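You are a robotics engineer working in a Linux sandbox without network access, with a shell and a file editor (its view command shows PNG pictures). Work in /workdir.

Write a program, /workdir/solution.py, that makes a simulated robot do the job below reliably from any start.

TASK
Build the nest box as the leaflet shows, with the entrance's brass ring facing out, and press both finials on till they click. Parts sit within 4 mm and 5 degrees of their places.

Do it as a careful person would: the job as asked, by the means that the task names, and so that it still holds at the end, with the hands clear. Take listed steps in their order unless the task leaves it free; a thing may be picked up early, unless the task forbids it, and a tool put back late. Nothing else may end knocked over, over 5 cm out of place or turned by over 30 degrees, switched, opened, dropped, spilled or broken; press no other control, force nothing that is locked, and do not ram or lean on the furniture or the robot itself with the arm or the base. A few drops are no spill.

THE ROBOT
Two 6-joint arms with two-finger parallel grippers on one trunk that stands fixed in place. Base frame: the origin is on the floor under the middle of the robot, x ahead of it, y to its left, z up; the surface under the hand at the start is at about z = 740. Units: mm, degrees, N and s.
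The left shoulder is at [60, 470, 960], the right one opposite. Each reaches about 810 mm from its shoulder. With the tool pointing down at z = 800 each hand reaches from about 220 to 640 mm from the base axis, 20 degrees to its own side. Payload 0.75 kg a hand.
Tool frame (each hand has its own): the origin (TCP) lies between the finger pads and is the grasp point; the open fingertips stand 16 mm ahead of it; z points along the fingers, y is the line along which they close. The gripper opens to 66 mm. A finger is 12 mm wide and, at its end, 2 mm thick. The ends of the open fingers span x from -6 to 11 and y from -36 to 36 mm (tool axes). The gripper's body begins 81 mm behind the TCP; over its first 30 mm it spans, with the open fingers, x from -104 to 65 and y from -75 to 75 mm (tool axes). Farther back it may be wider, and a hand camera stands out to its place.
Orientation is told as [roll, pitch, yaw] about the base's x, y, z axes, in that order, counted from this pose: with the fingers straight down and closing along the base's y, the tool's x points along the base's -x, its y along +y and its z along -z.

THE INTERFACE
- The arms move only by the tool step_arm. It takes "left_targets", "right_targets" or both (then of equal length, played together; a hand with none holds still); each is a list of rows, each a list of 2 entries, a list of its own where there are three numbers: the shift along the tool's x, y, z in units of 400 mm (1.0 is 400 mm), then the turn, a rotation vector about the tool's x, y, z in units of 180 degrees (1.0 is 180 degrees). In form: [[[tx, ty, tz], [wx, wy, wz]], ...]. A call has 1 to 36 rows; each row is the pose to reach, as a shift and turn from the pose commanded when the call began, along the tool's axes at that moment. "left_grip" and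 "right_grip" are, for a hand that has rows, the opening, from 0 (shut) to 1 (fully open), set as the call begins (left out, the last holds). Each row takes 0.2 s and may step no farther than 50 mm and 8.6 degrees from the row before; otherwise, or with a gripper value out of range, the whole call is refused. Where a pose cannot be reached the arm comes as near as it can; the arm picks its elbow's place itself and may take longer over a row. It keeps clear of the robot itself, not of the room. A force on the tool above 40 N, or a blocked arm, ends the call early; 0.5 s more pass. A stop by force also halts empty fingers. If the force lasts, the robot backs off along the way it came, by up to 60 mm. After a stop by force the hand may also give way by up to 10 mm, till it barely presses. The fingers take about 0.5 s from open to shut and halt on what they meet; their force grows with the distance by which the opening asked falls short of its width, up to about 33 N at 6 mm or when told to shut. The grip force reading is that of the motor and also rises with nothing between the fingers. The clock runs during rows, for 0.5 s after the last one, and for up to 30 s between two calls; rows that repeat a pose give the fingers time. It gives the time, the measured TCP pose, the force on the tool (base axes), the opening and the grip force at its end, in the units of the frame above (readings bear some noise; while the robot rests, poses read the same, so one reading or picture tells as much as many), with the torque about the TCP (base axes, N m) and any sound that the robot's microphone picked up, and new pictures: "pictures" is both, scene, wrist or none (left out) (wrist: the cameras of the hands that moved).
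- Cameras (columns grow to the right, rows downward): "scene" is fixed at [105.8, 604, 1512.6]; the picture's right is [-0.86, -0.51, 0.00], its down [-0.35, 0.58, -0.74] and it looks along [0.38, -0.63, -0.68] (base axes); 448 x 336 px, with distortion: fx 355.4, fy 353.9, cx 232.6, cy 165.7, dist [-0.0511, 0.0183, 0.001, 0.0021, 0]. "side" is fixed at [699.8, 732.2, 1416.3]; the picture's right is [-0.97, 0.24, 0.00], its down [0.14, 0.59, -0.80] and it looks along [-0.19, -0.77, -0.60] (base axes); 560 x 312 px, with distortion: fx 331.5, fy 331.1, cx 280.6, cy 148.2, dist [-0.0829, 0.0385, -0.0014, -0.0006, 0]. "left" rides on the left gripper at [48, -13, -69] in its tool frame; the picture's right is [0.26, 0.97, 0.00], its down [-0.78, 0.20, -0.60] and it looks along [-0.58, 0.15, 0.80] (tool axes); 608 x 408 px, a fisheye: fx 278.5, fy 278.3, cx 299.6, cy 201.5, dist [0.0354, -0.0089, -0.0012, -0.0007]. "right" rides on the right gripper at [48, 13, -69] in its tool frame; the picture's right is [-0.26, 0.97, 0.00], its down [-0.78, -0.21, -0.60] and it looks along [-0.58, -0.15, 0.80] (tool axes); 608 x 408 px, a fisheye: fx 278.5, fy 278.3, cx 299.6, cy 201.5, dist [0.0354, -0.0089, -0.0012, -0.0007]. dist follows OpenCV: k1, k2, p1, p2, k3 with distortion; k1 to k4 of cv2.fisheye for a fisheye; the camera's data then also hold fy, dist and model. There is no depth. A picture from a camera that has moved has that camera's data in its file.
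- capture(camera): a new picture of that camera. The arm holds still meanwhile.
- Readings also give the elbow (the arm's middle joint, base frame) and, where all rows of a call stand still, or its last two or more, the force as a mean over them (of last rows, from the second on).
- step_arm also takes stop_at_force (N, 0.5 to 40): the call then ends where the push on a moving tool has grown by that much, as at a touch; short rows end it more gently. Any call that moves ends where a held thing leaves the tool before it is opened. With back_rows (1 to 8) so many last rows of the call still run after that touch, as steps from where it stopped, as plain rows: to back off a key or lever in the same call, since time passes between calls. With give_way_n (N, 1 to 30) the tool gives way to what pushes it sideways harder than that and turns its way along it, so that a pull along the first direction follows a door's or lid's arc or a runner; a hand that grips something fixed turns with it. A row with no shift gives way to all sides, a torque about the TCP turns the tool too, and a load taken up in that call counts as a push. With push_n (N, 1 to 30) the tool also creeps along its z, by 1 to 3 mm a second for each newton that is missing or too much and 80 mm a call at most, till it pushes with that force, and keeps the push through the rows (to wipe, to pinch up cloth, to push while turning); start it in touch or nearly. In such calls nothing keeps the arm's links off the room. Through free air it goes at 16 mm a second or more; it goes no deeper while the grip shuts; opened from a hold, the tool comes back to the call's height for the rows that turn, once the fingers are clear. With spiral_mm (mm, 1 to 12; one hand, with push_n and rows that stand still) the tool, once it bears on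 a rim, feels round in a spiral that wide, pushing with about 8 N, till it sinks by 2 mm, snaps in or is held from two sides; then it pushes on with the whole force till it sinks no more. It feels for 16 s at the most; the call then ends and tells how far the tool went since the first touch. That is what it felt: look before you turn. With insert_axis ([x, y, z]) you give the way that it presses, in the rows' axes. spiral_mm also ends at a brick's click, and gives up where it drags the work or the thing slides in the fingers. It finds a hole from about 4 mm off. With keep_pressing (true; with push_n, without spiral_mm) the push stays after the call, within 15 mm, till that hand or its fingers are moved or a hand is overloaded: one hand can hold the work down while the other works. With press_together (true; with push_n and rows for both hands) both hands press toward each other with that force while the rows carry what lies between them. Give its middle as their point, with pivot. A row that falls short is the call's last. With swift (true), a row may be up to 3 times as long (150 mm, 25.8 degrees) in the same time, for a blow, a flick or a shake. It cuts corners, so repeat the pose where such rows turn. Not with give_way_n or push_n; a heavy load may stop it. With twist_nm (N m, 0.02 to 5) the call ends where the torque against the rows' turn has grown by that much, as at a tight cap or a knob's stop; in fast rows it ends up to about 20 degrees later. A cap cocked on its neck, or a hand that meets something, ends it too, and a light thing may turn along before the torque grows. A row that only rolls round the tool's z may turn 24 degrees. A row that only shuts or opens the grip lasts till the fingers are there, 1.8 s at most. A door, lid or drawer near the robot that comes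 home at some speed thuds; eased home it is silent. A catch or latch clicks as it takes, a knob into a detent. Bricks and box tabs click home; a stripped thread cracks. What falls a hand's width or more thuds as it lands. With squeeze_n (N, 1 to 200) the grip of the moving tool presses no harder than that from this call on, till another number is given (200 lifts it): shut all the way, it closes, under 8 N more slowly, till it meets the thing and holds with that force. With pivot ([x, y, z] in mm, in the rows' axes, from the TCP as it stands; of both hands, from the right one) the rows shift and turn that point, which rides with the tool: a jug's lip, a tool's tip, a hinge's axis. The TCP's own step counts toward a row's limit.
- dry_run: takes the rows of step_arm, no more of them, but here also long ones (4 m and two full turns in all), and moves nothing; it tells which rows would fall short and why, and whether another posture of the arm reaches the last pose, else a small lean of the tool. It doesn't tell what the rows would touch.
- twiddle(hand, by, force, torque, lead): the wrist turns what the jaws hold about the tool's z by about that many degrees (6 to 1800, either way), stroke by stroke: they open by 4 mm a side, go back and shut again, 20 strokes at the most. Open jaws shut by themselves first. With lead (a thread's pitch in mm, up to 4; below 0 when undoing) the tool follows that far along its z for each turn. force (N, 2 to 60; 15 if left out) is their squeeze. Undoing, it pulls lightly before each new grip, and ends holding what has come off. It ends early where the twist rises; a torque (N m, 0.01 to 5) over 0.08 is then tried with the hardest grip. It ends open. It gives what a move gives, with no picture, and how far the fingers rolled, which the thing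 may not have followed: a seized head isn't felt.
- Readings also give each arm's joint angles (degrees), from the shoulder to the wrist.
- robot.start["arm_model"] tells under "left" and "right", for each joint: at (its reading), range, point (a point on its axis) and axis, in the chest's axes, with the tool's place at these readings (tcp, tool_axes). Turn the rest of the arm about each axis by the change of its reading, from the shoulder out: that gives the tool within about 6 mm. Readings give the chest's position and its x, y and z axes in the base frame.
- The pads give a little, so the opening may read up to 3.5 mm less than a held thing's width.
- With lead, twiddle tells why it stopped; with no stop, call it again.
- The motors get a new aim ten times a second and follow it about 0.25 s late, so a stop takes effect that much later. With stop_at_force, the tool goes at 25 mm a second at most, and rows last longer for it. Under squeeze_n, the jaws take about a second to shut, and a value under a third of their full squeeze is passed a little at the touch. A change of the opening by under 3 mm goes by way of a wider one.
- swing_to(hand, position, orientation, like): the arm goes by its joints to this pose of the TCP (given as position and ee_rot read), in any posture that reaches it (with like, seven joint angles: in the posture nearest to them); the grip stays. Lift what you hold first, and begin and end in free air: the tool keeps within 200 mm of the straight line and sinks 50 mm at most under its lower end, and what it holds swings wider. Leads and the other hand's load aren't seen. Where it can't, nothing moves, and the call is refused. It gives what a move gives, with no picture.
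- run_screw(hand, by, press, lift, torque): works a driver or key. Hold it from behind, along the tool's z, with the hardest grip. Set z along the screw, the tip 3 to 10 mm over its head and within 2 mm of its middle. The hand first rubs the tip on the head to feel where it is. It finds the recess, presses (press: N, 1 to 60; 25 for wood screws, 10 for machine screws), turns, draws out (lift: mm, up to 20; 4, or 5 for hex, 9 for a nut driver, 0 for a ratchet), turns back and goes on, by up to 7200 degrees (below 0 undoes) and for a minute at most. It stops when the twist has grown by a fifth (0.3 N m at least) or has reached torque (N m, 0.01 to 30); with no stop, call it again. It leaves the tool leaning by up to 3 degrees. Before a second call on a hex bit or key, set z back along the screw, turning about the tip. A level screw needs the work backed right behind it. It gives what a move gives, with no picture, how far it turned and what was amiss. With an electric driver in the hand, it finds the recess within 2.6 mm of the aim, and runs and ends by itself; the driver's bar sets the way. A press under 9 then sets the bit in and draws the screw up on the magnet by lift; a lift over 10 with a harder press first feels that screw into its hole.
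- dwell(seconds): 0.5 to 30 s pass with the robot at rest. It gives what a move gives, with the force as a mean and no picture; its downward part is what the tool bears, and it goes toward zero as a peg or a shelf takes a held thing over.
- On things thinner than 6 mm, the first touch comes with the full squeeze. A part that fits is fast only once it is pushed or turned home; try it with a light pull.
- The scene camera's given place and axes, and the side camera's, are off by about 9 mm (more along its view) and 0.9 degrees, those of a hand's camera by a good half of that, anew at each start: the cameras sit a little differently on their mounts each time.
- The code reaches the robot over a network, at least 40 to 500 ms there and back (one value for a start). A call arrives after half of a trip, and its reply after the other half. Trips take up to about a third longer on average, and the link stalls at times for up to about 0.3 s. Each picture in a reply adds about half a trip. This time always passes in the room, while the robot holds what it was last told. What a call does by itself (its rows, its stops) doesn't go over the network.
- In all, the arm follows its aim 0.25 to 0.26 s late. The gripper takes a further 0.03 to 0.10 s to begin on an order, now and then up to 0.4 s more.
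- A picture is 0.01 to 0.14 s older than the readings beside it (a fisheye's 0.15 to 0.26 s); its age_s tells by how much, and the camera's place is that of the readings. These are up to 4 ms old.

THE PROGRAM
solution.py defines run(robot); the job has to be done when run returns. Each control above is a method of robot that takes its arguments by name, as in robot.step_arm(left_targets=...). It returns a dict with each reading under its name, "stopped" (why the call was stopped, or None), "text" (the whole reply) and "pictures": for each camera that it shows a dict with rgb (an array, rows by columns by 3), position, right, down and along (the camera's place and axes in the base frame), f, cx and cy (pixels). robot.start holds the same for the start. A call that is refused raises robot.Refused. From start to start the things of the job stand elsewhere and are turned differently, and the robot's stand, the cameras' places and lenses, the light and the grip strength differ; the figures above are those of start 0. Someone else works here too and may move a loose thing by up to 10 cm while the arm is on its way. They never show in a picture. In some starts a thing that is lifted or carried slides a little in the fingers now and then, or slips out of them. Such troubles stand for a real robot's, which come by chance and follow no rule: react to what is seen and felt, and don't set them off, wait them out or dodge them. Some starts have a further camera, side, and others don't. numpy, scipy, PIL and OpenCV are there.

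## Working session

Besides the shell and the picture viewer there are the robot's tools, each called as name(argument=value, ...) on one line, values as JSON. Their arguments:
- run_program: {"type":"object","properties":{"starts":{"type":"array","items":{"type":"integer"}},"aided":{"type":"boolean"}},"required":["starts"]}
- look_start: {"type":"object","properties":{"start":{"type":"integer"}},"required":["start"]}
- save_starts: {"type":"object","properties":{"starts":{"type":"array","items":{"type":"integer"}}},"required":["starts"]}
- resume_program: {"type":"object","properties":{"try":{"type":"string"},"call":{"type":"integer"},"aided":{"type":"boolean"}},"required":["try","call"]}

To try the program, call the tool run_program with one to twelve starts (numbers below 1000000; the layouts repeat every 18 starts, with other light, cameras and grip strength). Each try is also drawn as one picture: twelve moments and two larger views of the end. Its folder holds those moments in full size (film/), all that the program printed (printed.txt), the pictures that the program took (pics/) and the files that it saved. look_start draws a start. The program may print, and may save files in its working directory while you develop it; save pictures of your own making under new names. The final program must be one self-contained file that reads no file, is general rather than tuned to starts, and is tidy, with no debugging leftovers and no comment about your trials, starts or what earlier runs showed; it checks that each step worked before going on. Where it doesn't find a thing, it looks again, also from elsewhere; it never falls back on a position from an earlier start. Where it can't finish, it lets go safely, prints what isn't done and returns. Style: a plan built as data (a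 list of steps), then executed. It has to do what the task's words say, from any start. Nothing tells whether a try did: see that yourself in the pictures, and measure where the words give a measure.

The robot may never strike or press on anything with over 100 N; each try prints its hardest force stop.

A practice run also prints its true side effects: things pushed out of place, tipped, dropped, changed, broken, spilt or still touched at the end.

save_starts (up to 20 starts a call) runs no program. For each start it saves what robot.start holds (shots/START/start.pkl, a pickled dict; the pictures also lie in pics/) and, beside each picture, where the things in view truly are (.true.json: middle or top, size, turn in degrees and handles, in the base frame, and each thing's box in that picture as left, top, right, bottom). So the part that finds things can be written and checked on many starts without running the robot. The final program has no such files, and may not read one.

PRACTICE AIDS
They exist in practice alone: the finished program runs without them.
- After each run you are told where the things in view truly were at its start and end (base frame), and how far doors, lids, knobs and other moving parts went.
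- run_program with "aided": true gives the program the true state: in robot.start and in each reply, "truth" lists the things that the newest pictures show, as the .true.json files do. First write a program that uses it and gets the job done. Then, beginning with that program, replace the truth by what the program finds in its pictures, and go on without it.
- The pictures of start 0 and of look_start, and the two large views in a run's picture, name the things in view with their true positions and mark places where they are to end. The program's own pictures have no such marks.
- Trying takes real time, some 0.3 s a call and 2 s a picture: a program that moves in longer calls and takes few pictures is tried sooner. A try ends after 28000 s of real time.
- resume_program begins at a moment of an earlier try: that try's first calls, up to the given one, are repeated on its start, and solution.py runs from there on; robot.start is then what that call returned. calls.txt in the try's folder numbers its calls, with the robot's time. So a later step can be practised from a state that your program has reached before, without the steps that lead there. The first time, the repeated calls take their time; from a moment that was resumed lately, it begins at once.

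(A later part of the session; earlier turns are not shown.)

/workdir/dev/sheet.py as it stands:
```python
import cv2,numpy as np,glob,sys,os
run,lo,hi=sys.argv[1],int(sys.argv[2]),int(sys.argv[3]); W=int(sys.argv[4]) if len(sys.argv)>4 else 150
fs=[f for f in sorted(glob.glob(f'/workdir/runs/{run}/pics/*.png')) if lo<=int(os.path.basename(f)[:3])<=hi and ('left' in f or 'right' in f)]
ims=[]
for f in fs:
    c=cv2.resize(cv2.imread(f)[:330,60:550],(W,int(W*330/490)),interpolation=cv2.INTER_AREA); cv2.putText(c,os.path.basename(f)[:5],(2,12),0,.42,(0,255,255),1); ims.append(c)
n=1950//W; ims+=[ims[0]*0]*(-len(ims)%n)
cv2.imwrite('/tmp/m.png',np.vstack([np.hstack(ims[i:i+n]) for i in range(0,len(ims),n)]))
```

View /tmp/m.png

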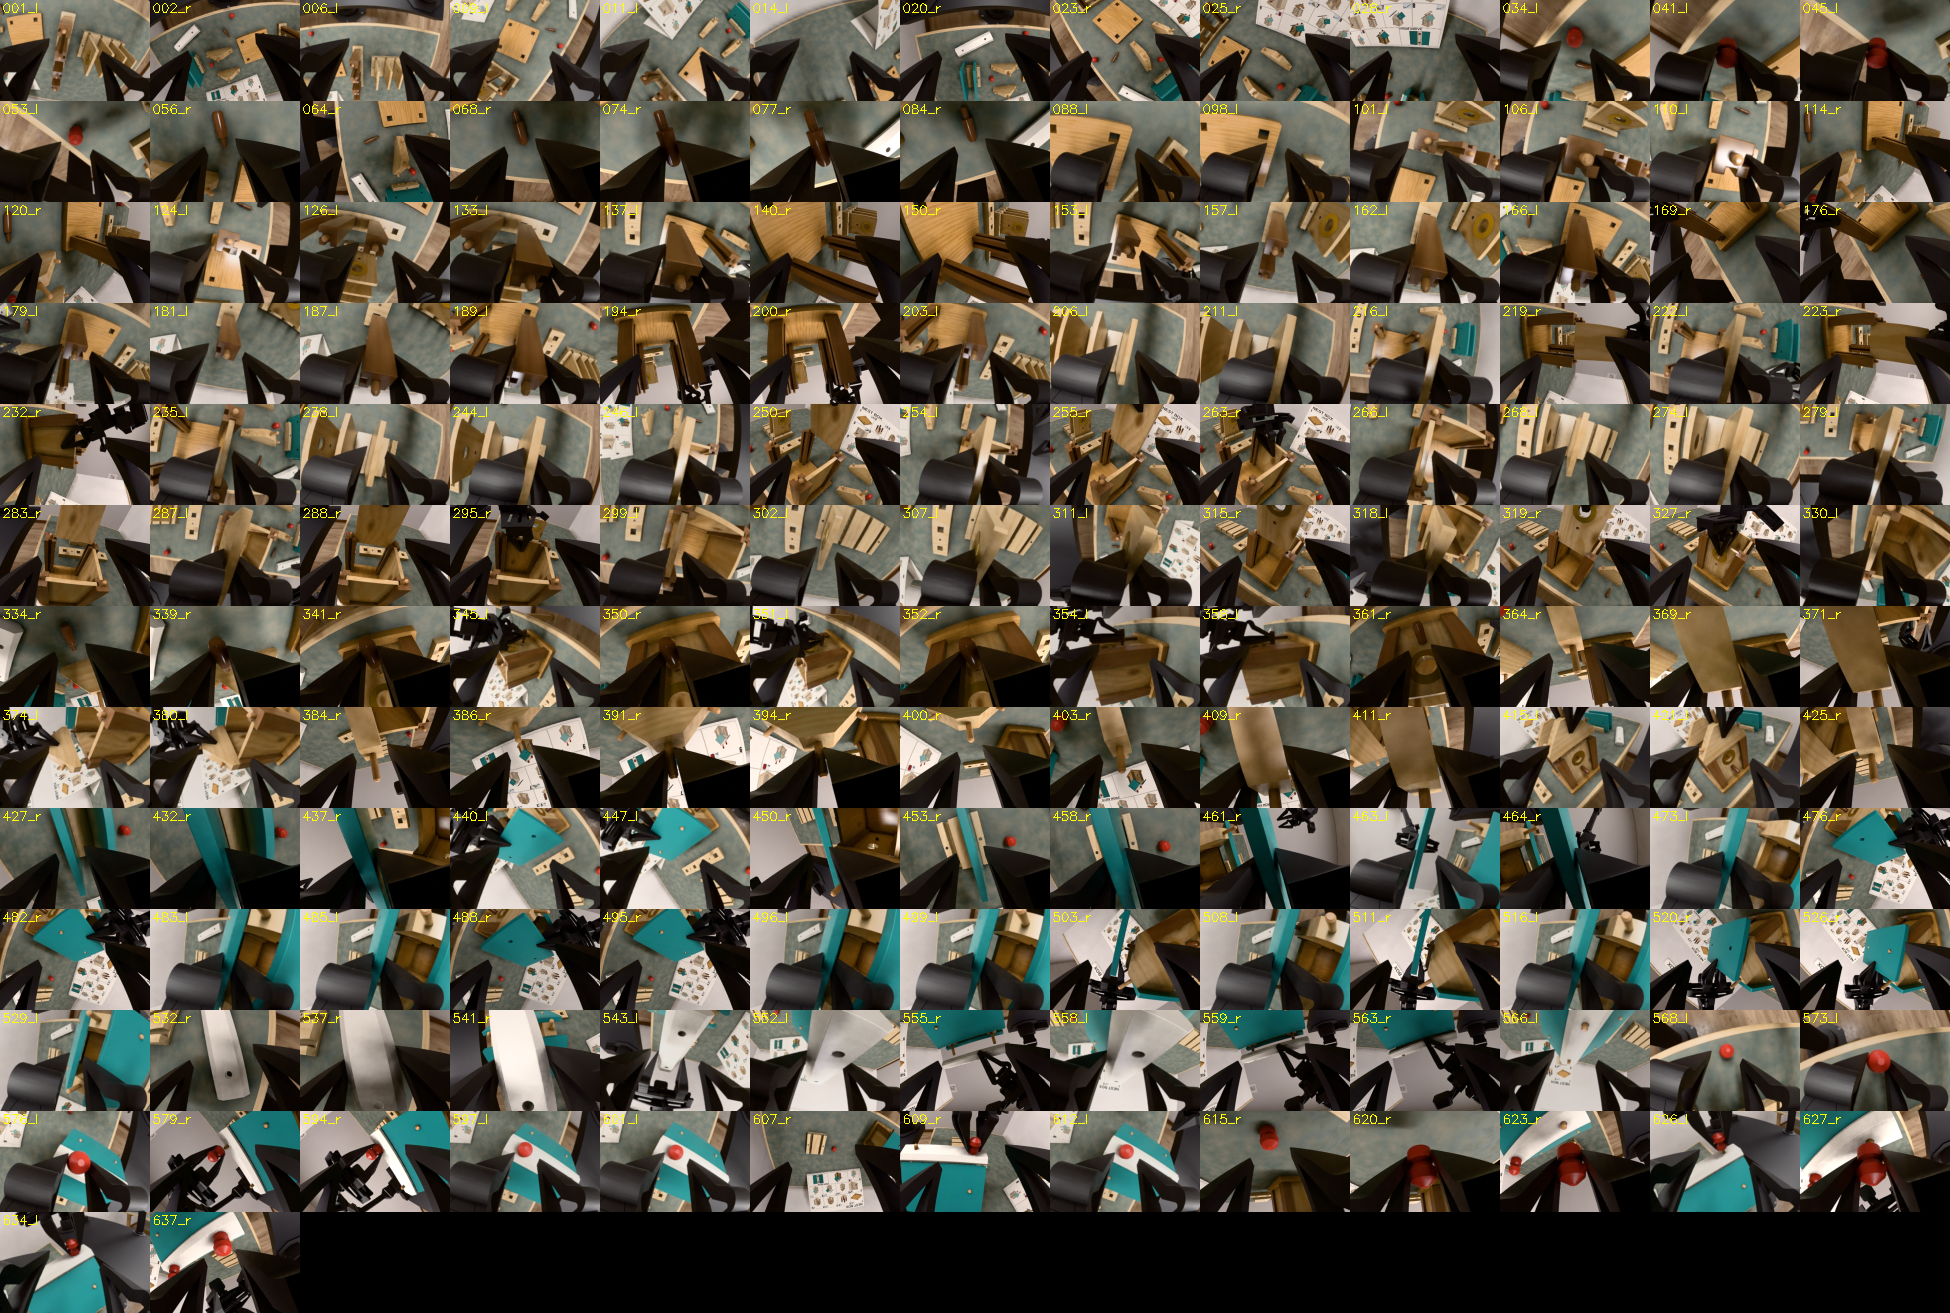

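```bash
cd /workdir; python - <<'E'
import cv2,numpy as np,glob
ims=[]
for n in (573,576,579,594,597,601,609,612):
    f=glob.glob(f'runs/030_start137/pics/{n}_*.png')[0]; c=cv2.resize(cv2.imread(f)[40:240,200:440],None,fx=2,fy=2,interpolation=cv2.INTER_CUBIC); cv2.putText(c,str(n),(4,20),0,.7,(0,255,255),2); ims.append(c)
cv2.imwrite('/tmp/m2.png',np.vstack([np.hstack(ims[:4]),np.hstack(ims[4:])]))
E
sed -n 522,562p runs/030_start137/calls.txt | tr '\n' ';'; python dev/sheet.py 030_start136 230 480 190; cp /tmp/m.png /tmp/m3.png; python dev/sheet.py 030_start140 300 400 190; python -c "
import cv2,numpy as np
cv2.imwrite('/tmp/m.png',np.vstack([cv2.imread('/tmp/m3.png'),cv2.imread('/tmp/m.png')]))"
```

```text
522 1301.7 s capture;523 1304.8 s step_arm;524 1309.3 s step_arm;525 1309.7 s capture;526 1312.9 s step_arm;527 1315.7 s step_arm;528 1316.9 s step_arm;529 1318.6 s step_arm;530 1319.8 s step_arm;531 1321.5 s step_arm;532 1322.7 s step_arm;533 1324.4 s step_arm;534 1325.8 s step_arm;535 1327.5 s step_arm;536 1328.9 s step_arm;537 1330.7 s step_arm;538 1331.8 s step_arm;539 1332.3 s capture;540 1334.2 s step_arm;541 1336.3 s step_arm;542 1336.8 s capture;543 1344.0 s step_arm;544 1351.4 s step_arm;545 1358.2 s step_arm;546 1358.6 s capture;547 1360.4 s step_arm;548 1362.7 s step_arm;549 1364.5 s step_arm;550 1366.2 s step_arm;551 1367.3 s step_arm;552 1367.8 s capture;553 1374.7 s step_arm;554 1375.2 s capture;555 1377.2 s step_arm;556 1379.4 s step_arm;557 1379.8 s capture;558 1388.4 s step_arm;559 1388.8 s capture;560 1390.7 s step_arm;561 1393.0 s step_arm;562 1394.8 s step_arm;
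```

View /tmp/m2.png

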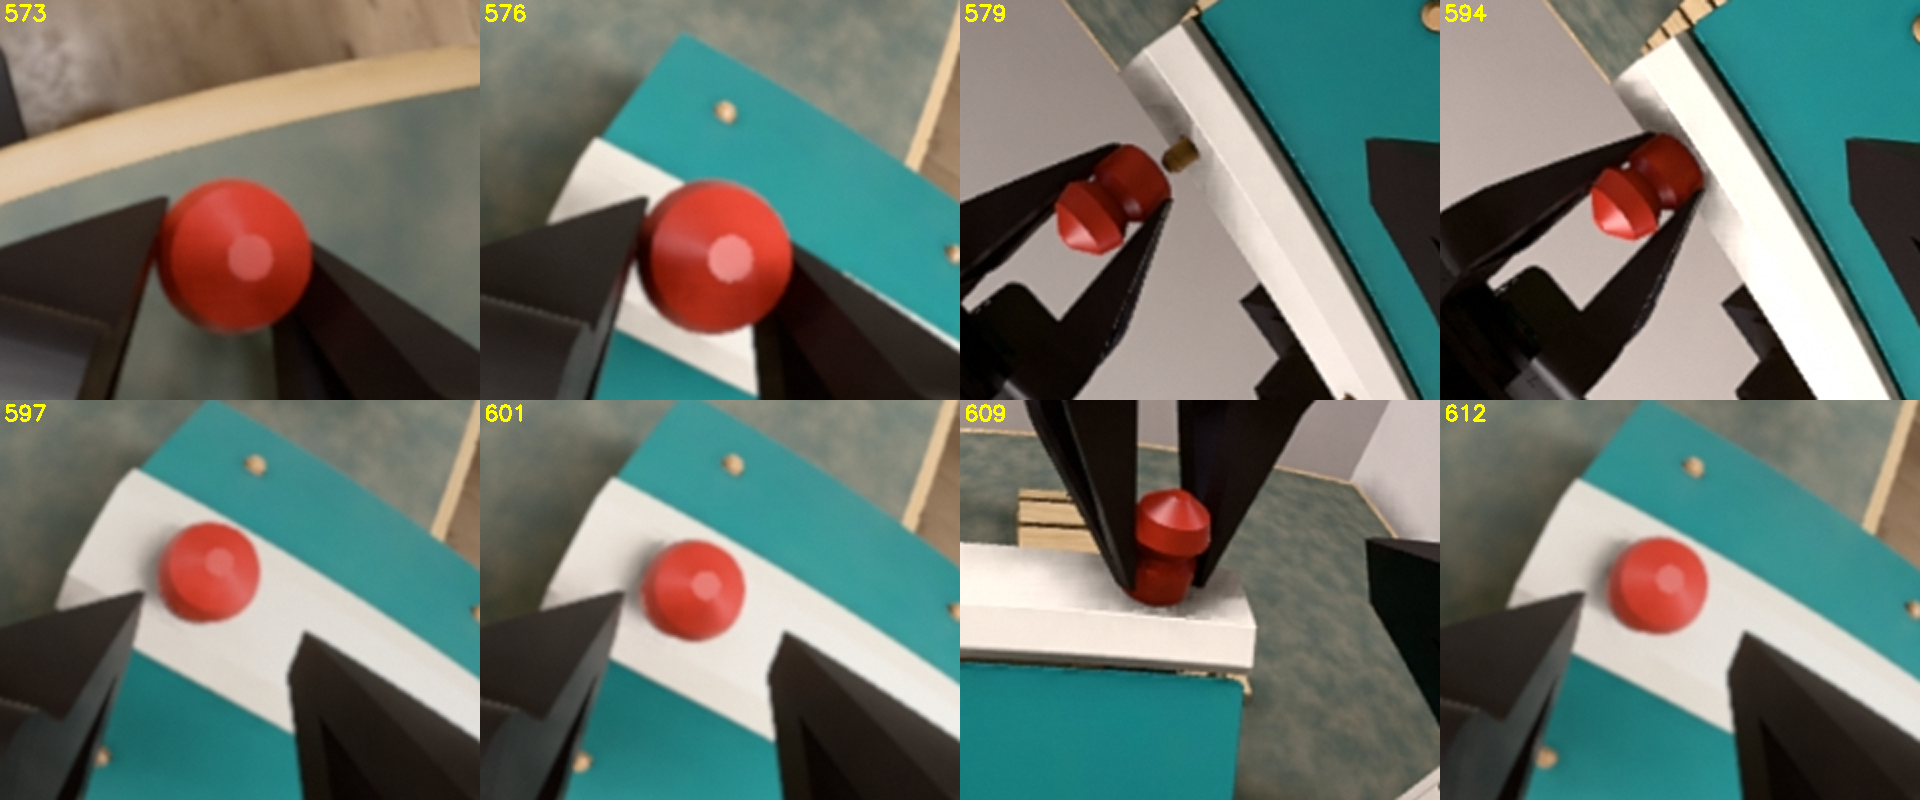

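View /tmp/m.png

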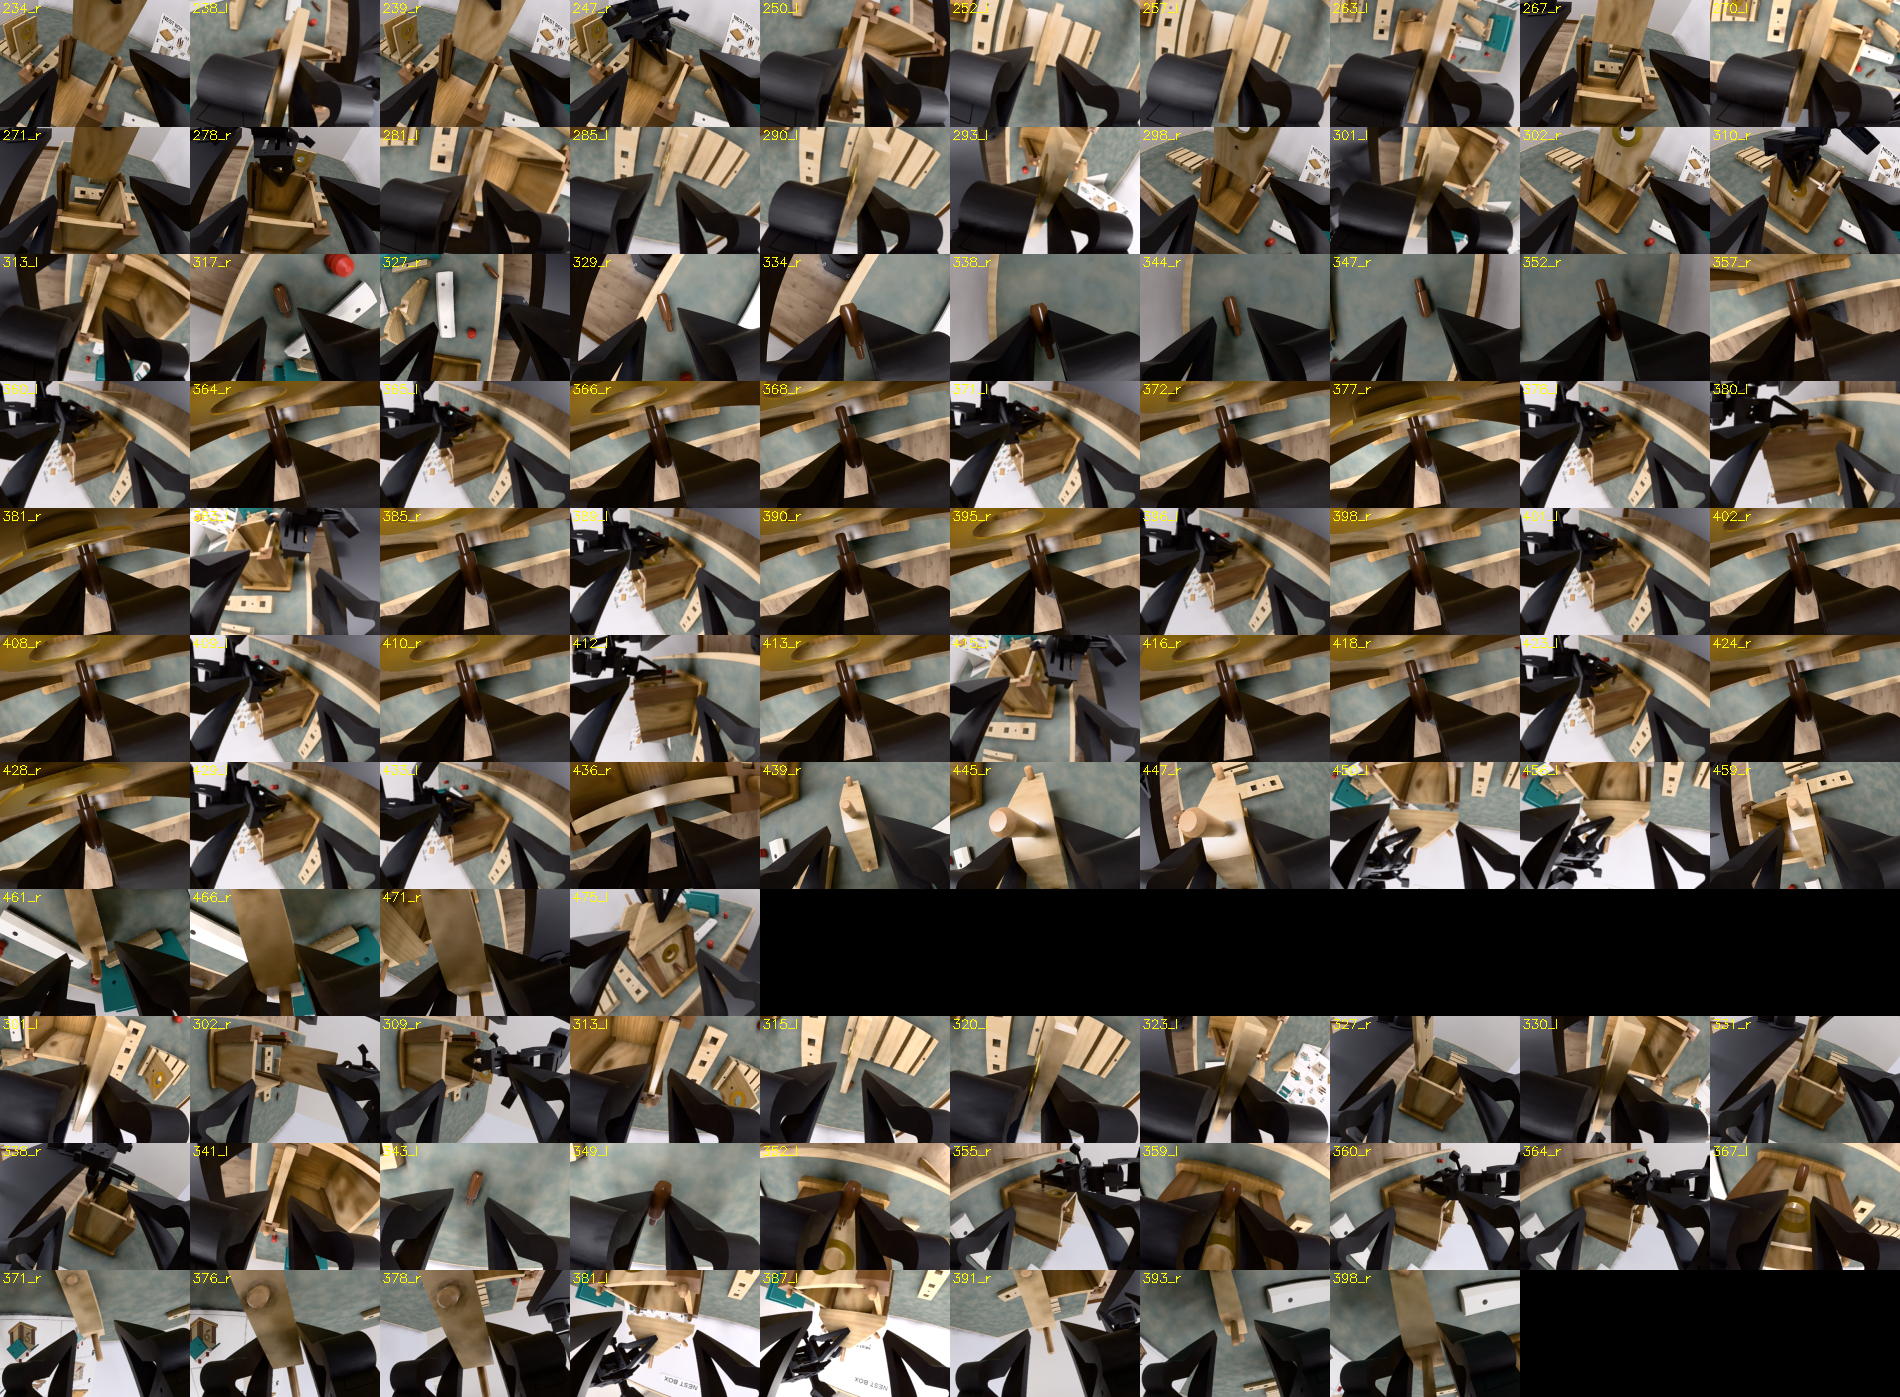

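```bash
cd /workdir; cmp solution.py bak/final25.py && echo same; wc solution.py; ls; ls src dev; cat dev/final.py
```

```text
same
  2662  15156 126089 solution.py
__pycache__
bak
dev
layouts.txt
pics
runs
shots
solution.py
src
start0
v
dev:
a1.py
a2.py
a3.py
a4.py
a5.py
aid.py
allfake.sh
b3.pkl
b3b.pkl
base.py
bundle.py
c1.py
c2.py
c3.py
c4.py
c5.py
c6.py
c7.py
c8.py
cams3.pkl
dbg.py
drop.py
e1.py
e10.py
e11.py
e12.py
e13.py
e2.py
e3.py
e4.py
e5.py
e6.py
e7.py
e8.py
e9.py
ed.py
expl.py
f1.py
f2.py
f3.py
fake.py
final.py
fit0.py
found0.pkl
found1.pkl
found10.pkl
found12.pkl
found13.pkl
found16.pkl
found2.pkl
found3.pkl
found4.pkl
found5.pkl
found7.pkl
found8.pkl
hyb.py
kin0.py
lib.py
looks.py
meas.py
mk.sh
mont.py
off.py
perch.py
pshapes.py
r.py
replay.py
res.py
shape.py
sheet.py
sum.sh
t1.py
t10.py
t11.py
t12.py
t13.py
t14.py
t15.py
t16.py
t17.py
t18.py
t19.py
t2.py
t20.py
t21.py
t22.py
t23.py
t24.py
t25.py
t26.py
t27.py
t28.py
t29.py
t3.py
t30.py
t31.py
t32.py
t33.py
t34.py
t35.py
t36.py
t37.py
t38.py
t39.py
t4.py
t40.py
t41.py
t42.py
t43.py
t44.py
t5.py
t6.py
t7.py
t8.py
t9.py
tri.py
truths.pkl
x1.py
y1.py
y2.py
y3.py
y4.py
y5.py
y6.py
y7.py
z1.py
z2.py
z3.py

src:
a_head.py
b_shape.py
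c_kin.py
d_world.py
e_find.py
f_paths.py
g_drive.py
h_scout.py
i_grips.py
j_skills.py
k_plan.py
"""builds the tidy solution.py from src"""
import ast,glob,re,sys
s='\n\n\n'.join(open(f).read().strip('\n') for f in sorted(glob.glob('/workdir/src/[a-y]_*.py')))+'\n'
lines=s.split('\n'); drop=set()
for n in ast.walk(ast.parse(s)):
    if isinstance(n,ast.Expr) and isinstance(n.value,ast.Call) and getattr(n.value.func,'id','')=='note':
        drop|=set(range(n.lineno-1,n.end_lineno))
    if isinstance(n,ast.FunctionDef) and n.name=='state' and 'twist_of' in ast.unparse(n):
        drop|=set(range(n.lineno-1,n.end_lineno+1))
s='\n'.join(l for i,l in enumerate(lines) if i not in drop)
s=re.sub(r'price, (part|floor), arm, grip, _ = move',r'_, \1, arm, grip, _ = move',s)
s=re.sub(r'\n{4,}','\n\n\n',s)
s=re.sub(r'(# -{20,} .*\n)\n*(def |class )',r'\1\n\2',s)
tree=ast.parse(s); assert 'note(' not in s
for i,l in enumerate(s.split('\n'),1):
    if len(l)>120 or l!=l.rstrip(): print('long',i,len(l),l.strip()[:70])
# names that are defined and never used
import collections,tokenize,io
count=collections.Counter(t.string for t in tokenize.generate_tokens(io.StringIO(s).readline) if t.type==tokenize.NAME)
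print('used once:',[n for n in {x.name for x in ast.walk(tree) if isinstance(x,(ast.FunctionDef,ast.ClassDef))}|{x.id for x in ast.walk(tree) if isinstance(x,ast.Name) and isinstance(x.ctx,ast.Store)}|{x.attr for x in ast.walk(tree) if isinstance(x,ast.Attribute) and isinstance(x.ctx,ast.Store)} if count[n]<2])
for f in ast.walk(tree):
    if isinstance(f,ast.FunctionDef):
        st={x.id for x in ast.walk(f) if isinstance(x,ast.Name) and isinstance(x.ctx,ast.Store)}|{a.arg for a in f.args.args}
        ld={x.id for x in ast.walk(f) if isinstance(x,ast.Name) and isinstance(x.ctx,ast.Load)}
        if st-ld-{'_','self'}: print('unused in',f.name,st-ld-{'_','self'})
import builtins
known={x.name for x in ast.walk(tree) if isinstance(x,(ast.FunctionDef,ast.ClassDef,ast.ExceptHandler,ast.alias))}|{x.asname for x in ast.walk(tree) if isinstance(x,ast.alias)}|{x.id for x in ast.walk(tree) if isinstance(x,ast.Name) and isinstance(x.ctx,ast.Store)}|{x.arg for x in ast.walk(tree) if isinstance(x,ast.arg)}|set(dir(builtins))
print('undefined:',{x.id for x in ast.walk(tree) if isinstance(x,ast.Name)}-known)
open(sys.argv[1] if len(sys.argv)>1 else '/workdir/solution.py','w').write(s); print(s.count('\n'),'lines')
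```

```bash
cd /workdir; wc -l src/*; cat src/j_skills.py | head -420
```

```text
   112 src/a_head.py
   224 src/b_shape.py
   141 src/c_kin.py
   505 src/d_world.py
   211 src/e_find.py
   134 src/f_paths.py
   141 src/g_drive.py
   273 src/h_scout.py
   313 src/i_grips.py
   591 src/j_skills.py
    53 src/k_plan.py
  2698 total


# ---------------------------------------------------------------- handling

class Handler(Scout):

    def hold_look(self, arm, *questions, slip=1.0):
        """Measures anew how the part lies between the fingers."""
        part = arm.held
        self.world.let_slip(part, slip)
        self.audit(self.look(arm, slid(part), *questions))
        note('  held', part.fit, twist_of(part.local @ arm.grip.T), arm.width)

    def sight(self, arm, part, grip, width):
        """Brings the open hand before the part, and makes sure that it is where it was thought to be."""
        for _ in range(3 if part.carrier() else 1):
            planned = part.pose() @ grip.T
            self.reach(arm, [backed(planned), planned], width)
            self.audit(self.look(arm, *strayed(part)))
            note('  sighted', part.fit, part.marks.seen, miss_of(planned, part.pose() @ grip.T))
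            if any(body.lost for body in self.world.bodies):
                break
            if part.fit > 0.45 and norm((part.pose() @ grip.T - planned)[:3, 3]) < 14:
                return
        else:
            part.lost = part.holder is None
        raise Trouble('things are not where they were')

    def take(self, arm, part, grip, tight=False):
        self.sight(arm, part, grip, grip.loosed if tight else grip.open)
        goal = part.pose() @ grip.T
        axis = unit(goal[:3, 3] - backed(goal)[:3, 3])
        near = shifted(goal, -axis * (RUN + 12))
        self.glide(arm, near, trust=0.8)
        self.glide(arm, goal, 4, near, trust=0.6)
        for _ in range(4):
            across, along = stray(arm.tool(), goal, apply(goal, PAD), axis)
            note('  at grip', across, along)
            if across < 1.8 and abs(along) < 1.8:
                break
            self.run_up(arm, goal, axis, 0.6)
        self.close_on(arm, part, grip, max(across, abs(along)) < 5)

    def close_on(self, arm, part, grip, there=True):
        width = arm.width
        if there:
            self.grip(arm, 0)
        note('  width', arm.width, self.reply[arm.name + '_finger_force'])
        if not there or not self.gripped(arm, grip):
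            self.let_go(arm, width)
            self.world.loosen(part, ON_TABLE * 3)
            part.lost = part.holder is None
            raise Trouble('the fingers did not get hold of the %s' % part.kind)
        off = twist_of(inv(grip.T) @ inv(part.pose()) @ arm.tool()) * [1, 0, 1, 0, 1, 0]
        local = inv(grip.T @ nudge(off))
        part.origin = (part.holder, part.local)
        self.world.put(part, local, [1.2, 0.3, 1.2, 1, 1.5, 1], arm, inv(local) @ pose(PAD))
        arm.held, arm.grip = part, grip

    @staticmethod
    def gripped(arm, grip):
        return abs(arm.width + 1 - grip.width) < 3.5

    def let_go(self, arm, width, aside=0 * UP):
        arm.held = None
        self.glide(arm, shifted(arm.tool(), aside), width=width, rest=2, trust=0)
        self.glide(arm, backed(arm.tool()), 9)

    def lift(self, arm):
        self.glide(arm, shifted(arm.tool(), UP * LIFT), 7)
        before = arm.held.middle()[2]
        self.hold_look(arm)
        if before - arm.held.middle()[2] > 4:
            self.glide(arm, shifted(arm.tool(), UP * (before - arm.held.middle()[2])), 7)

    def carry(self, arm, *poses):
        self.reach(arm, [T @ inv(arm.held.local) for T in poses])
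        self.hold_look(arm)

    def lower(self, arm, goal):
        """Lets the part down to the pose goal and lets go of it there."""
        world, part = self.world, arm.held
        self.carry(arm, shifted(goal, UP * LIFT), goal)
        self.glide(arm, shifted(goal, UP * 22) @ inv(part.local), 8)
        self.glide(arm, shifted(goal, -UP) @ inv(part.local), 3, trust=0)
        miss = miss_of(part.pose(), goal)
        note('  down', miss)
        if miss[2] < -3:
            self.push(arm, -3 * UP, part.middle())
        self.relax(arm)
        miss *= [1, 1, 0, 0, 0, 1]
        world.lay(part, pose(goal[:3, 3] - miss[:3], turn(-miss[3:]) @ goal[:3, :3]))
        self.let_go(arm, arm.grip.open)
        self.audit(self.look(arm, shoved(part)))
        note('MOVED', part.fit, miss_of(part.pose(), goal))

    def set_down(self, move, goal):
        price, part, arm, grip, _ = move
        note('MOVE', part.kind, arm.name, price, grip.T[:3, 3], part.middle(), goal[:2, 3], yaw_of(goal))
        self.take(arm, part, grip)
        self.lift(arm)
        self.lower(arm, goal)

    def hand_to(self, move, T):
        """The hand that has the part holds it out at T, and the move's hand takes it over."""
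        part, giver, origin = move.part, move.part.holder, move.part.origin
        self.park(move.arm)
        self.carry(giver, T)
        self.take(move.arm, part, move.grip)
        part.origin = origin
        self.let_go(giver, giver.grip.open + 10)
        self.park(giver)

    def pass_on(self, first, second, T):
        note('PASS', first.arm.name, first.price, second.price, T[:3, 3], *[apply(m.grip.T, PAD) for m in (first, second)])
        self.take(first.arm, first.part, first.grip)
        self.lift(first.arm)
        self.hand_to(second, T)

    def drag(self, move, goal):
        world = self.world
        price, floor, arm, grip, _ = move
        note('DRAG', arm.name, price, grip.T[:3, 3])
        self.park(world.other(arm))
        self.take(arm, floor, grip)
        world.hand_over(floor, None)
        self.glide(arm, shifted(goal @ grip.T, UP * 2), 6, trust=0)
        self.relax(arm)
        there = arm.tool() @ inv(grip.T)
        world.put(floor, pose((*there[:2, 3], TABLE), rz(yaw_of(there))), ON_TABLE * [2, 2, 1, 1, 1, 8], None,
                  pose(grip.T[:3, 3]))
        self.let_go(arm, grip.loosed)
        self.audit(self.look(arm, shoved(floor)))
        note('floor', floor.fit, twist_of(floor.pose()), twist_of(goal))

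    def find_lost(self):
        for body in self.world.bodies:
            if body.lost:
                self.relocate(body)

    def seek_dropped(self, part):
        """Looks for a part that has left the fingers: where it came from, and else below where it was last."""
        world, last = self.world, part.middle()
        world.put(part, part.origin[1], found_doubt(part.kind), part.origin[0])
        self.retire()
        self.inspect(part.middle(), shoved(part))
        if part.fit < 0.55:
            if part.kind not in (*LOOSE, *TOPPLED):
                raise Hopeless('the %s has fallen flat and cannot be picked up' % part.kind)
            world.lay(part, pose((*last[:2], TABLE)))
            part.lost = True


# ---------------------------------------------------------------- putting together

TAP, LEAN = 8.5, 16.0


def leaning(place, side, angle, edge, height):
    """A wall's pose over its grooves when it leans to one side; edge and height tell where its lowest edge is."""
    return place.T @ pose((0, side * edge, place.depth + height), rx(-side * angle)) @ pose((0, -4 * side, 0))


class Fitting:
    """The work of putting the part that an arm holds into its place."""

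    def __init__(self, builder, arm, base, place, same):
        self.builder, self.world, self.arm = builder, builder.world, arm
        self.base, self.place, self.same = base, place, same
        self.part, self.grip, self.helper = arm.held, arm.grip, self.world.other(arm)
        self.sights, self.runs, self.latched = [], 0, builder.latched
        self.axis = builder.floor.pose()[:3, :3] @ place.axis
        self.start = place.at(place.depth)
        if place.depth > 100:
            self.side = min((1, -1), key=lambda side: arm.strain(self.tool(leaning(place, side, LEAN, 1, RUN))))
            self.start = leaning(place, self.side, LEAN, 1, 0)

    def tool(self, T):
        """The tool's pose that puts the part at T in the floor board's frame."""
        return self.place.frame(self.world) @ T @ self.same @ inv(self.part.local)

    def goal(self):
        return self.place.frame(self.world) @ self.place.T @ self.same

    def mouth(self):
        return apply(self.place.frame(self.world), self.place.mouth)

    def off(self, T):
        return stray(self.arm.tool(), self.tool(T), self.mouth(), self.axis)

    def depth(self):
        return self.off(self.place.at(self.place.depth))[1]

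    def state(self):
        return twist_of(inv(self.place.frame(self.world) @ self.place.T) @ self.part.pose() @ inv(self.same))

    def come(self, past, trust):
        self.builder.run_up(self.arm, self.tool(self.start), self.axis, trust, self.mouth().mean(0), past)

    def push(self, force):
        self.builder.push(self.arm, self.axis * force, self.mouth().mean(0))

    def jostle(self):
        """A level push or pull may have taken the whole house along."""
        self.world.jostle(self.base, slide=2.5 if self.place.level else 0.6)

    def course(self):
        """Poses of the tool all along the way that it will go."""
        place = self.place
        tools = [self.tool(place.at(out)) for out in np.linspace(place.depth + RUN, 0, 2 + int(place.depth / 50))]
        return [shifted(self.tool(self.start), -self.axis * (HOVER + RUN))] + tools + [backed(tools[-1])]

    def view_cost(self, way):
        """The best view is a slanting one, and does not take a wall edge on."""
        edge_on = max(0.0, 0.35 - abs(way @ self.part.pose()[:3, 1])) if self.place.depth > 100 else 0
        return 60 * (abs(way @ self.axis - 0.6) + edge_on)

    def change_view(self, postures=None):
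        self.builder.face(self.helper, self.mouth() - self.axis * 5, 170, self.view_cost, self.sights[-2:], postures)
        self.sights.append(unit(self.mouth().mean(0) - self.helper.camera()[:3, 3]))

    def watch(self, anew=False, slip=0.4, enough=0.85):
        """Looks at the part and its place with the other hand's camera, if need be from several sides; tells whether
        both could be made out."""
        builder, part = self.builder, self.part
        self.world.let_slip(part, slip)
        for elsewhere in (anew, True, True):
            if elsewhere:
                self.change_view([self.arm.q] + [builder.joints(self.arm, T) for T in self.course()])
            builder.audit(builder.look(self.helper, slid(part, enough), shoved(self.base)))
            note('  watched', part.fit, self.world.clarity(self.base).fit, self.state(), self.sights[-1] if elsewhere else '')
            if min(part.fit, self.world.clarity(self.base).fit) > 0.55:
                return True
            if self.base.lost:
                break
        return False

    def make_sure(self, anew):
        if not self.watch(anew):
            self.base.lost |= self.base.kind == 'floor' and self.world.clarity(self.base).fit < 0.5
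            raise Trouble('could not make out the %s at its place' % self.part.kind)

    def bring(self):
        """Takes the part to above its place, with room to spare in case it has slid down on the way."""
        builder, course = self.builder, self.course()
        above = shifted(course[0], 12 * UP - 10 * self.axis)
        builder.reach(self.arm, course if self.arm.solve(above) is None else [above] + course)
        builder.hold_look(self.arm, shoved(self.base))
        fit, seen, _, _ = self.world.clarity(self.base)
        if self.base.lost:
            builder.relocate(self.base)
            self.bring()
        elif self.part.fit < 0.6 or (seen > 60 and fit < 0.5):
            self.make_sure(True)

    def hover(self, anew):
        """Lines the part up just before its place; tells whether nothing held it up."""
        self.come(-HOVER - 3, 0.8)
        self.make_sure(anew)
        for _ in range(4):
            self.come(-HOVER, 0.5)
            across, along = self.off(self.start)
            note('  hover', (across, along))
            if along < -HOVER - 7:
                return False
            if across < (1.1 if self.place.level else 1.6):
                break
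        return across < 5

    def rock_in(self):
        """Dips the leaning wall's lowest edge into the grooves, draws it against their side and rights the wall."""
        arm, builder = self.arm, self.builder
        steps = [(LEAN, 1, h, 0) for h in (1.5, -1)] + [(LEAN, 1, -1.5, dip) for dip in (2, 4)]
        steps += [(LEAN, edge, -1.5, 4) for edge in (4, 7, 10, 13)]
        steps += [(LEAN * left, edge, h, 5) for left, edge, h in zip(
            np.linspace(0.9, 0, 10), (13, 12, 11, 10, 10, 9, 8, 7, 5, 4), np.linspace(-2, -7, 10))]
        lever = math.radians(norm((self.mouth().mean(0) - arm.shoulder)[:2]))
        path = [builder.joints(arm, self.tool(leaning(self.place, self.side, *step))) + [0, dip / lever, 0, 0, 0, 0]
                for *step, dip in steps]
        builder.follow(arm, path, trust=0)

    def enter(self):
        """Tries to start the part in its place; tells whether it went in."""
        if self.place.depth > 100:
            self.rock_in()
        else:
            self.come(TAP, 0)
            if 1.2 < self.depth() < 5:
                note('  half', self.state())
                self.push(3 if self.place.level else 5)
        self.jostle()
        note('  felt', self.state())
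        if (self.place.level or self.place.depth > 20) and self.depth() > 4:
            self.builder.hold_look(self.arm, slip=2)
            if not self.watch(enough=0.7) or not self.in_line(self.place.at(self.place.depth)):
                note('  tap', self.state(), 'beside')
                return False
        note('  tap', self.state(), 'IN' if self.depth() > 4.5 else '--')
        return self.depth() > 4.5

    def press(self):
        """Presses with growing force till the part is home; a finial has to click and then bear being eased off."""
        place = self.place
        for force in place.forces:
            self.push(force)
            note('  push', force, self.state(), self.arm.force, self.arm.width)
            if self.clicked():
                self.builder.relax(self.arm)
                if self.clicked():
                    return
            elif place.kind != 'finial' and self.depth() > place.depth + 1.2 - place.slack:
                break
        self.builder.relax(self.arm)

    def drive_home(self):
        """Takes the part the rest of the way; tells whether it sits."""
        arm, builder, depth = self.arm, self.builder, self.place.depth
        home, out = self.tool(self.place.T), depth - self.depth()
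        while out > 0:
            step = min(out + 1, 32)
            builder.glide(arm, shifted(home, -self.axis * (out - step)), 5, shifted(home, -self.axis * out), trust=0)
            out -= step
            note('  in', out, self.state(), arm.force)
            if depth - self.depth() - out > 9:
                break
        self.press()
        self.jostle()
        seen = self.watch(slip=1.5, enough=0.6)
        if not self.sits():
            self.builder.hold_look(self.arm, slip=2)
        note('  seated', self.state(), seen, self.sits())
        return self.clicked() or (seen and self.sits())

    def clicked(self):
        return self.place.kind == 'finial' and self.builder.latched > self.latched

    def in_line(self, T):
        """The perch may be well off its line and yet in its hole, since it lifts the wall."""
        return self.off(T)[0] < (11 if self.place.level else 5)

    def sits(self):
        return self.in_line(self.place.T) and self.off(self.place.T)[1] > -self.place.slack

    def withdraw(self):
        out = max(0.0, self.depth()) + HOVER + 4
        self.builder.glide(self.arm, shifted(self.arm.tool(), -self.axis * out), 6, trust=0)
        self.jostle()
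        self.builder.hold_look(self.arm, slip=2)
        self.builder.glide(self.arm, self.course()[0], 12)

    def cramped(self):
        """Whether the part now lies in the fingers so that the hand would run into something."""
        room = Room(self.world, self.arm, [self.part], ())
        note('  room', min(room.gap(self.arm.hand(T, self.grip.width)) for T in self.course()[1:-1]))
        return any(room.gap(self.arm.hand(T, self.grip.width)) < -3 for T in self.course()[1:-1])

    def insert(self):
        across, along = self.off(self.place.at(self.place.depth))
        if across < 15 and -HOVER < along < self.place.depth + 5:
            if along > 4.5 and self.drive_home():
                return
            self.withdraw()
        self.bring()
        for attempt in range(6):
            free = self.hover(attempt % 2 == 0)
            if free and self.enter() and self.drive_home():
                return
            self.withdraw()
            if not free or self.cramped():
                break
        raise Trouble('the %s would not go into its place' % self.place.kind)

    def stays(self):
        """Looks whether the part that has been let go is still in its place, where it is free only along the axis."""
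        builder, part = self.builder, self.part
        play = np.append(0.7 + 2 * np.abs(self.axis @ self.goal()[:3, :3]), np.full(3, 60 / part.shape.radius))
        about = None if part.kind == 'post' else pose(part.shape.middle)
        for number, arm in enumerate((self.arm, self.helper, self.helper)):
            if number == 2:
                self.change_view()
            self.world.put(part, inv(self.base.pose()) @ self.goal(), play, self.base, about)
            builder.audit(builder.look(arm, settled(part)))
            across, along = stray(part.pose(), self.goal(), self.mouth(), self.axis)
            note('DONE', part.fit, part.marks.seen, across, along, self.state())
            if part.fit > 0.45 and across < 5 and along > -3:
                return True
        return False

    def fault(self):
        """What is amiss with the part that has been let go, or None."""
        if not self.stays():
            return 'the %s was not seen to stay in its place' % self.place.kind
        if self.place.kind == 'finial' and not self.clicked():
            return 'a finial was not heard to click'
        return None

    def run(self):
        """Fits the part and lets go. A fault calls for a new grip; one that outlasts it is kept for the report."""
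        self.runs += 1
        regripped = not self.arm.held
        if regripped:
            self.builder.take(self.arm, self.part, self.grip, tight=True)
        self.insert()
        self.world.hand_over(self.part, self.base)
        self.builder.let_go(self.arm, self.grip.loosed, -self.axis * (3 if self.place.kind == 'roof' else 0))
        self.jostle()
        fault = self.fault()
        if fault and not regripped:
            raise Trouble(fault)
        if fault:
            self.builder.doubts.append(fault)


class Builder(Handler):

    def __init__(self, robot):
        super().__init__(robot)
        self.site = self.fitting = self.passage = None
        self.failed, self.doubts = set(), []
```

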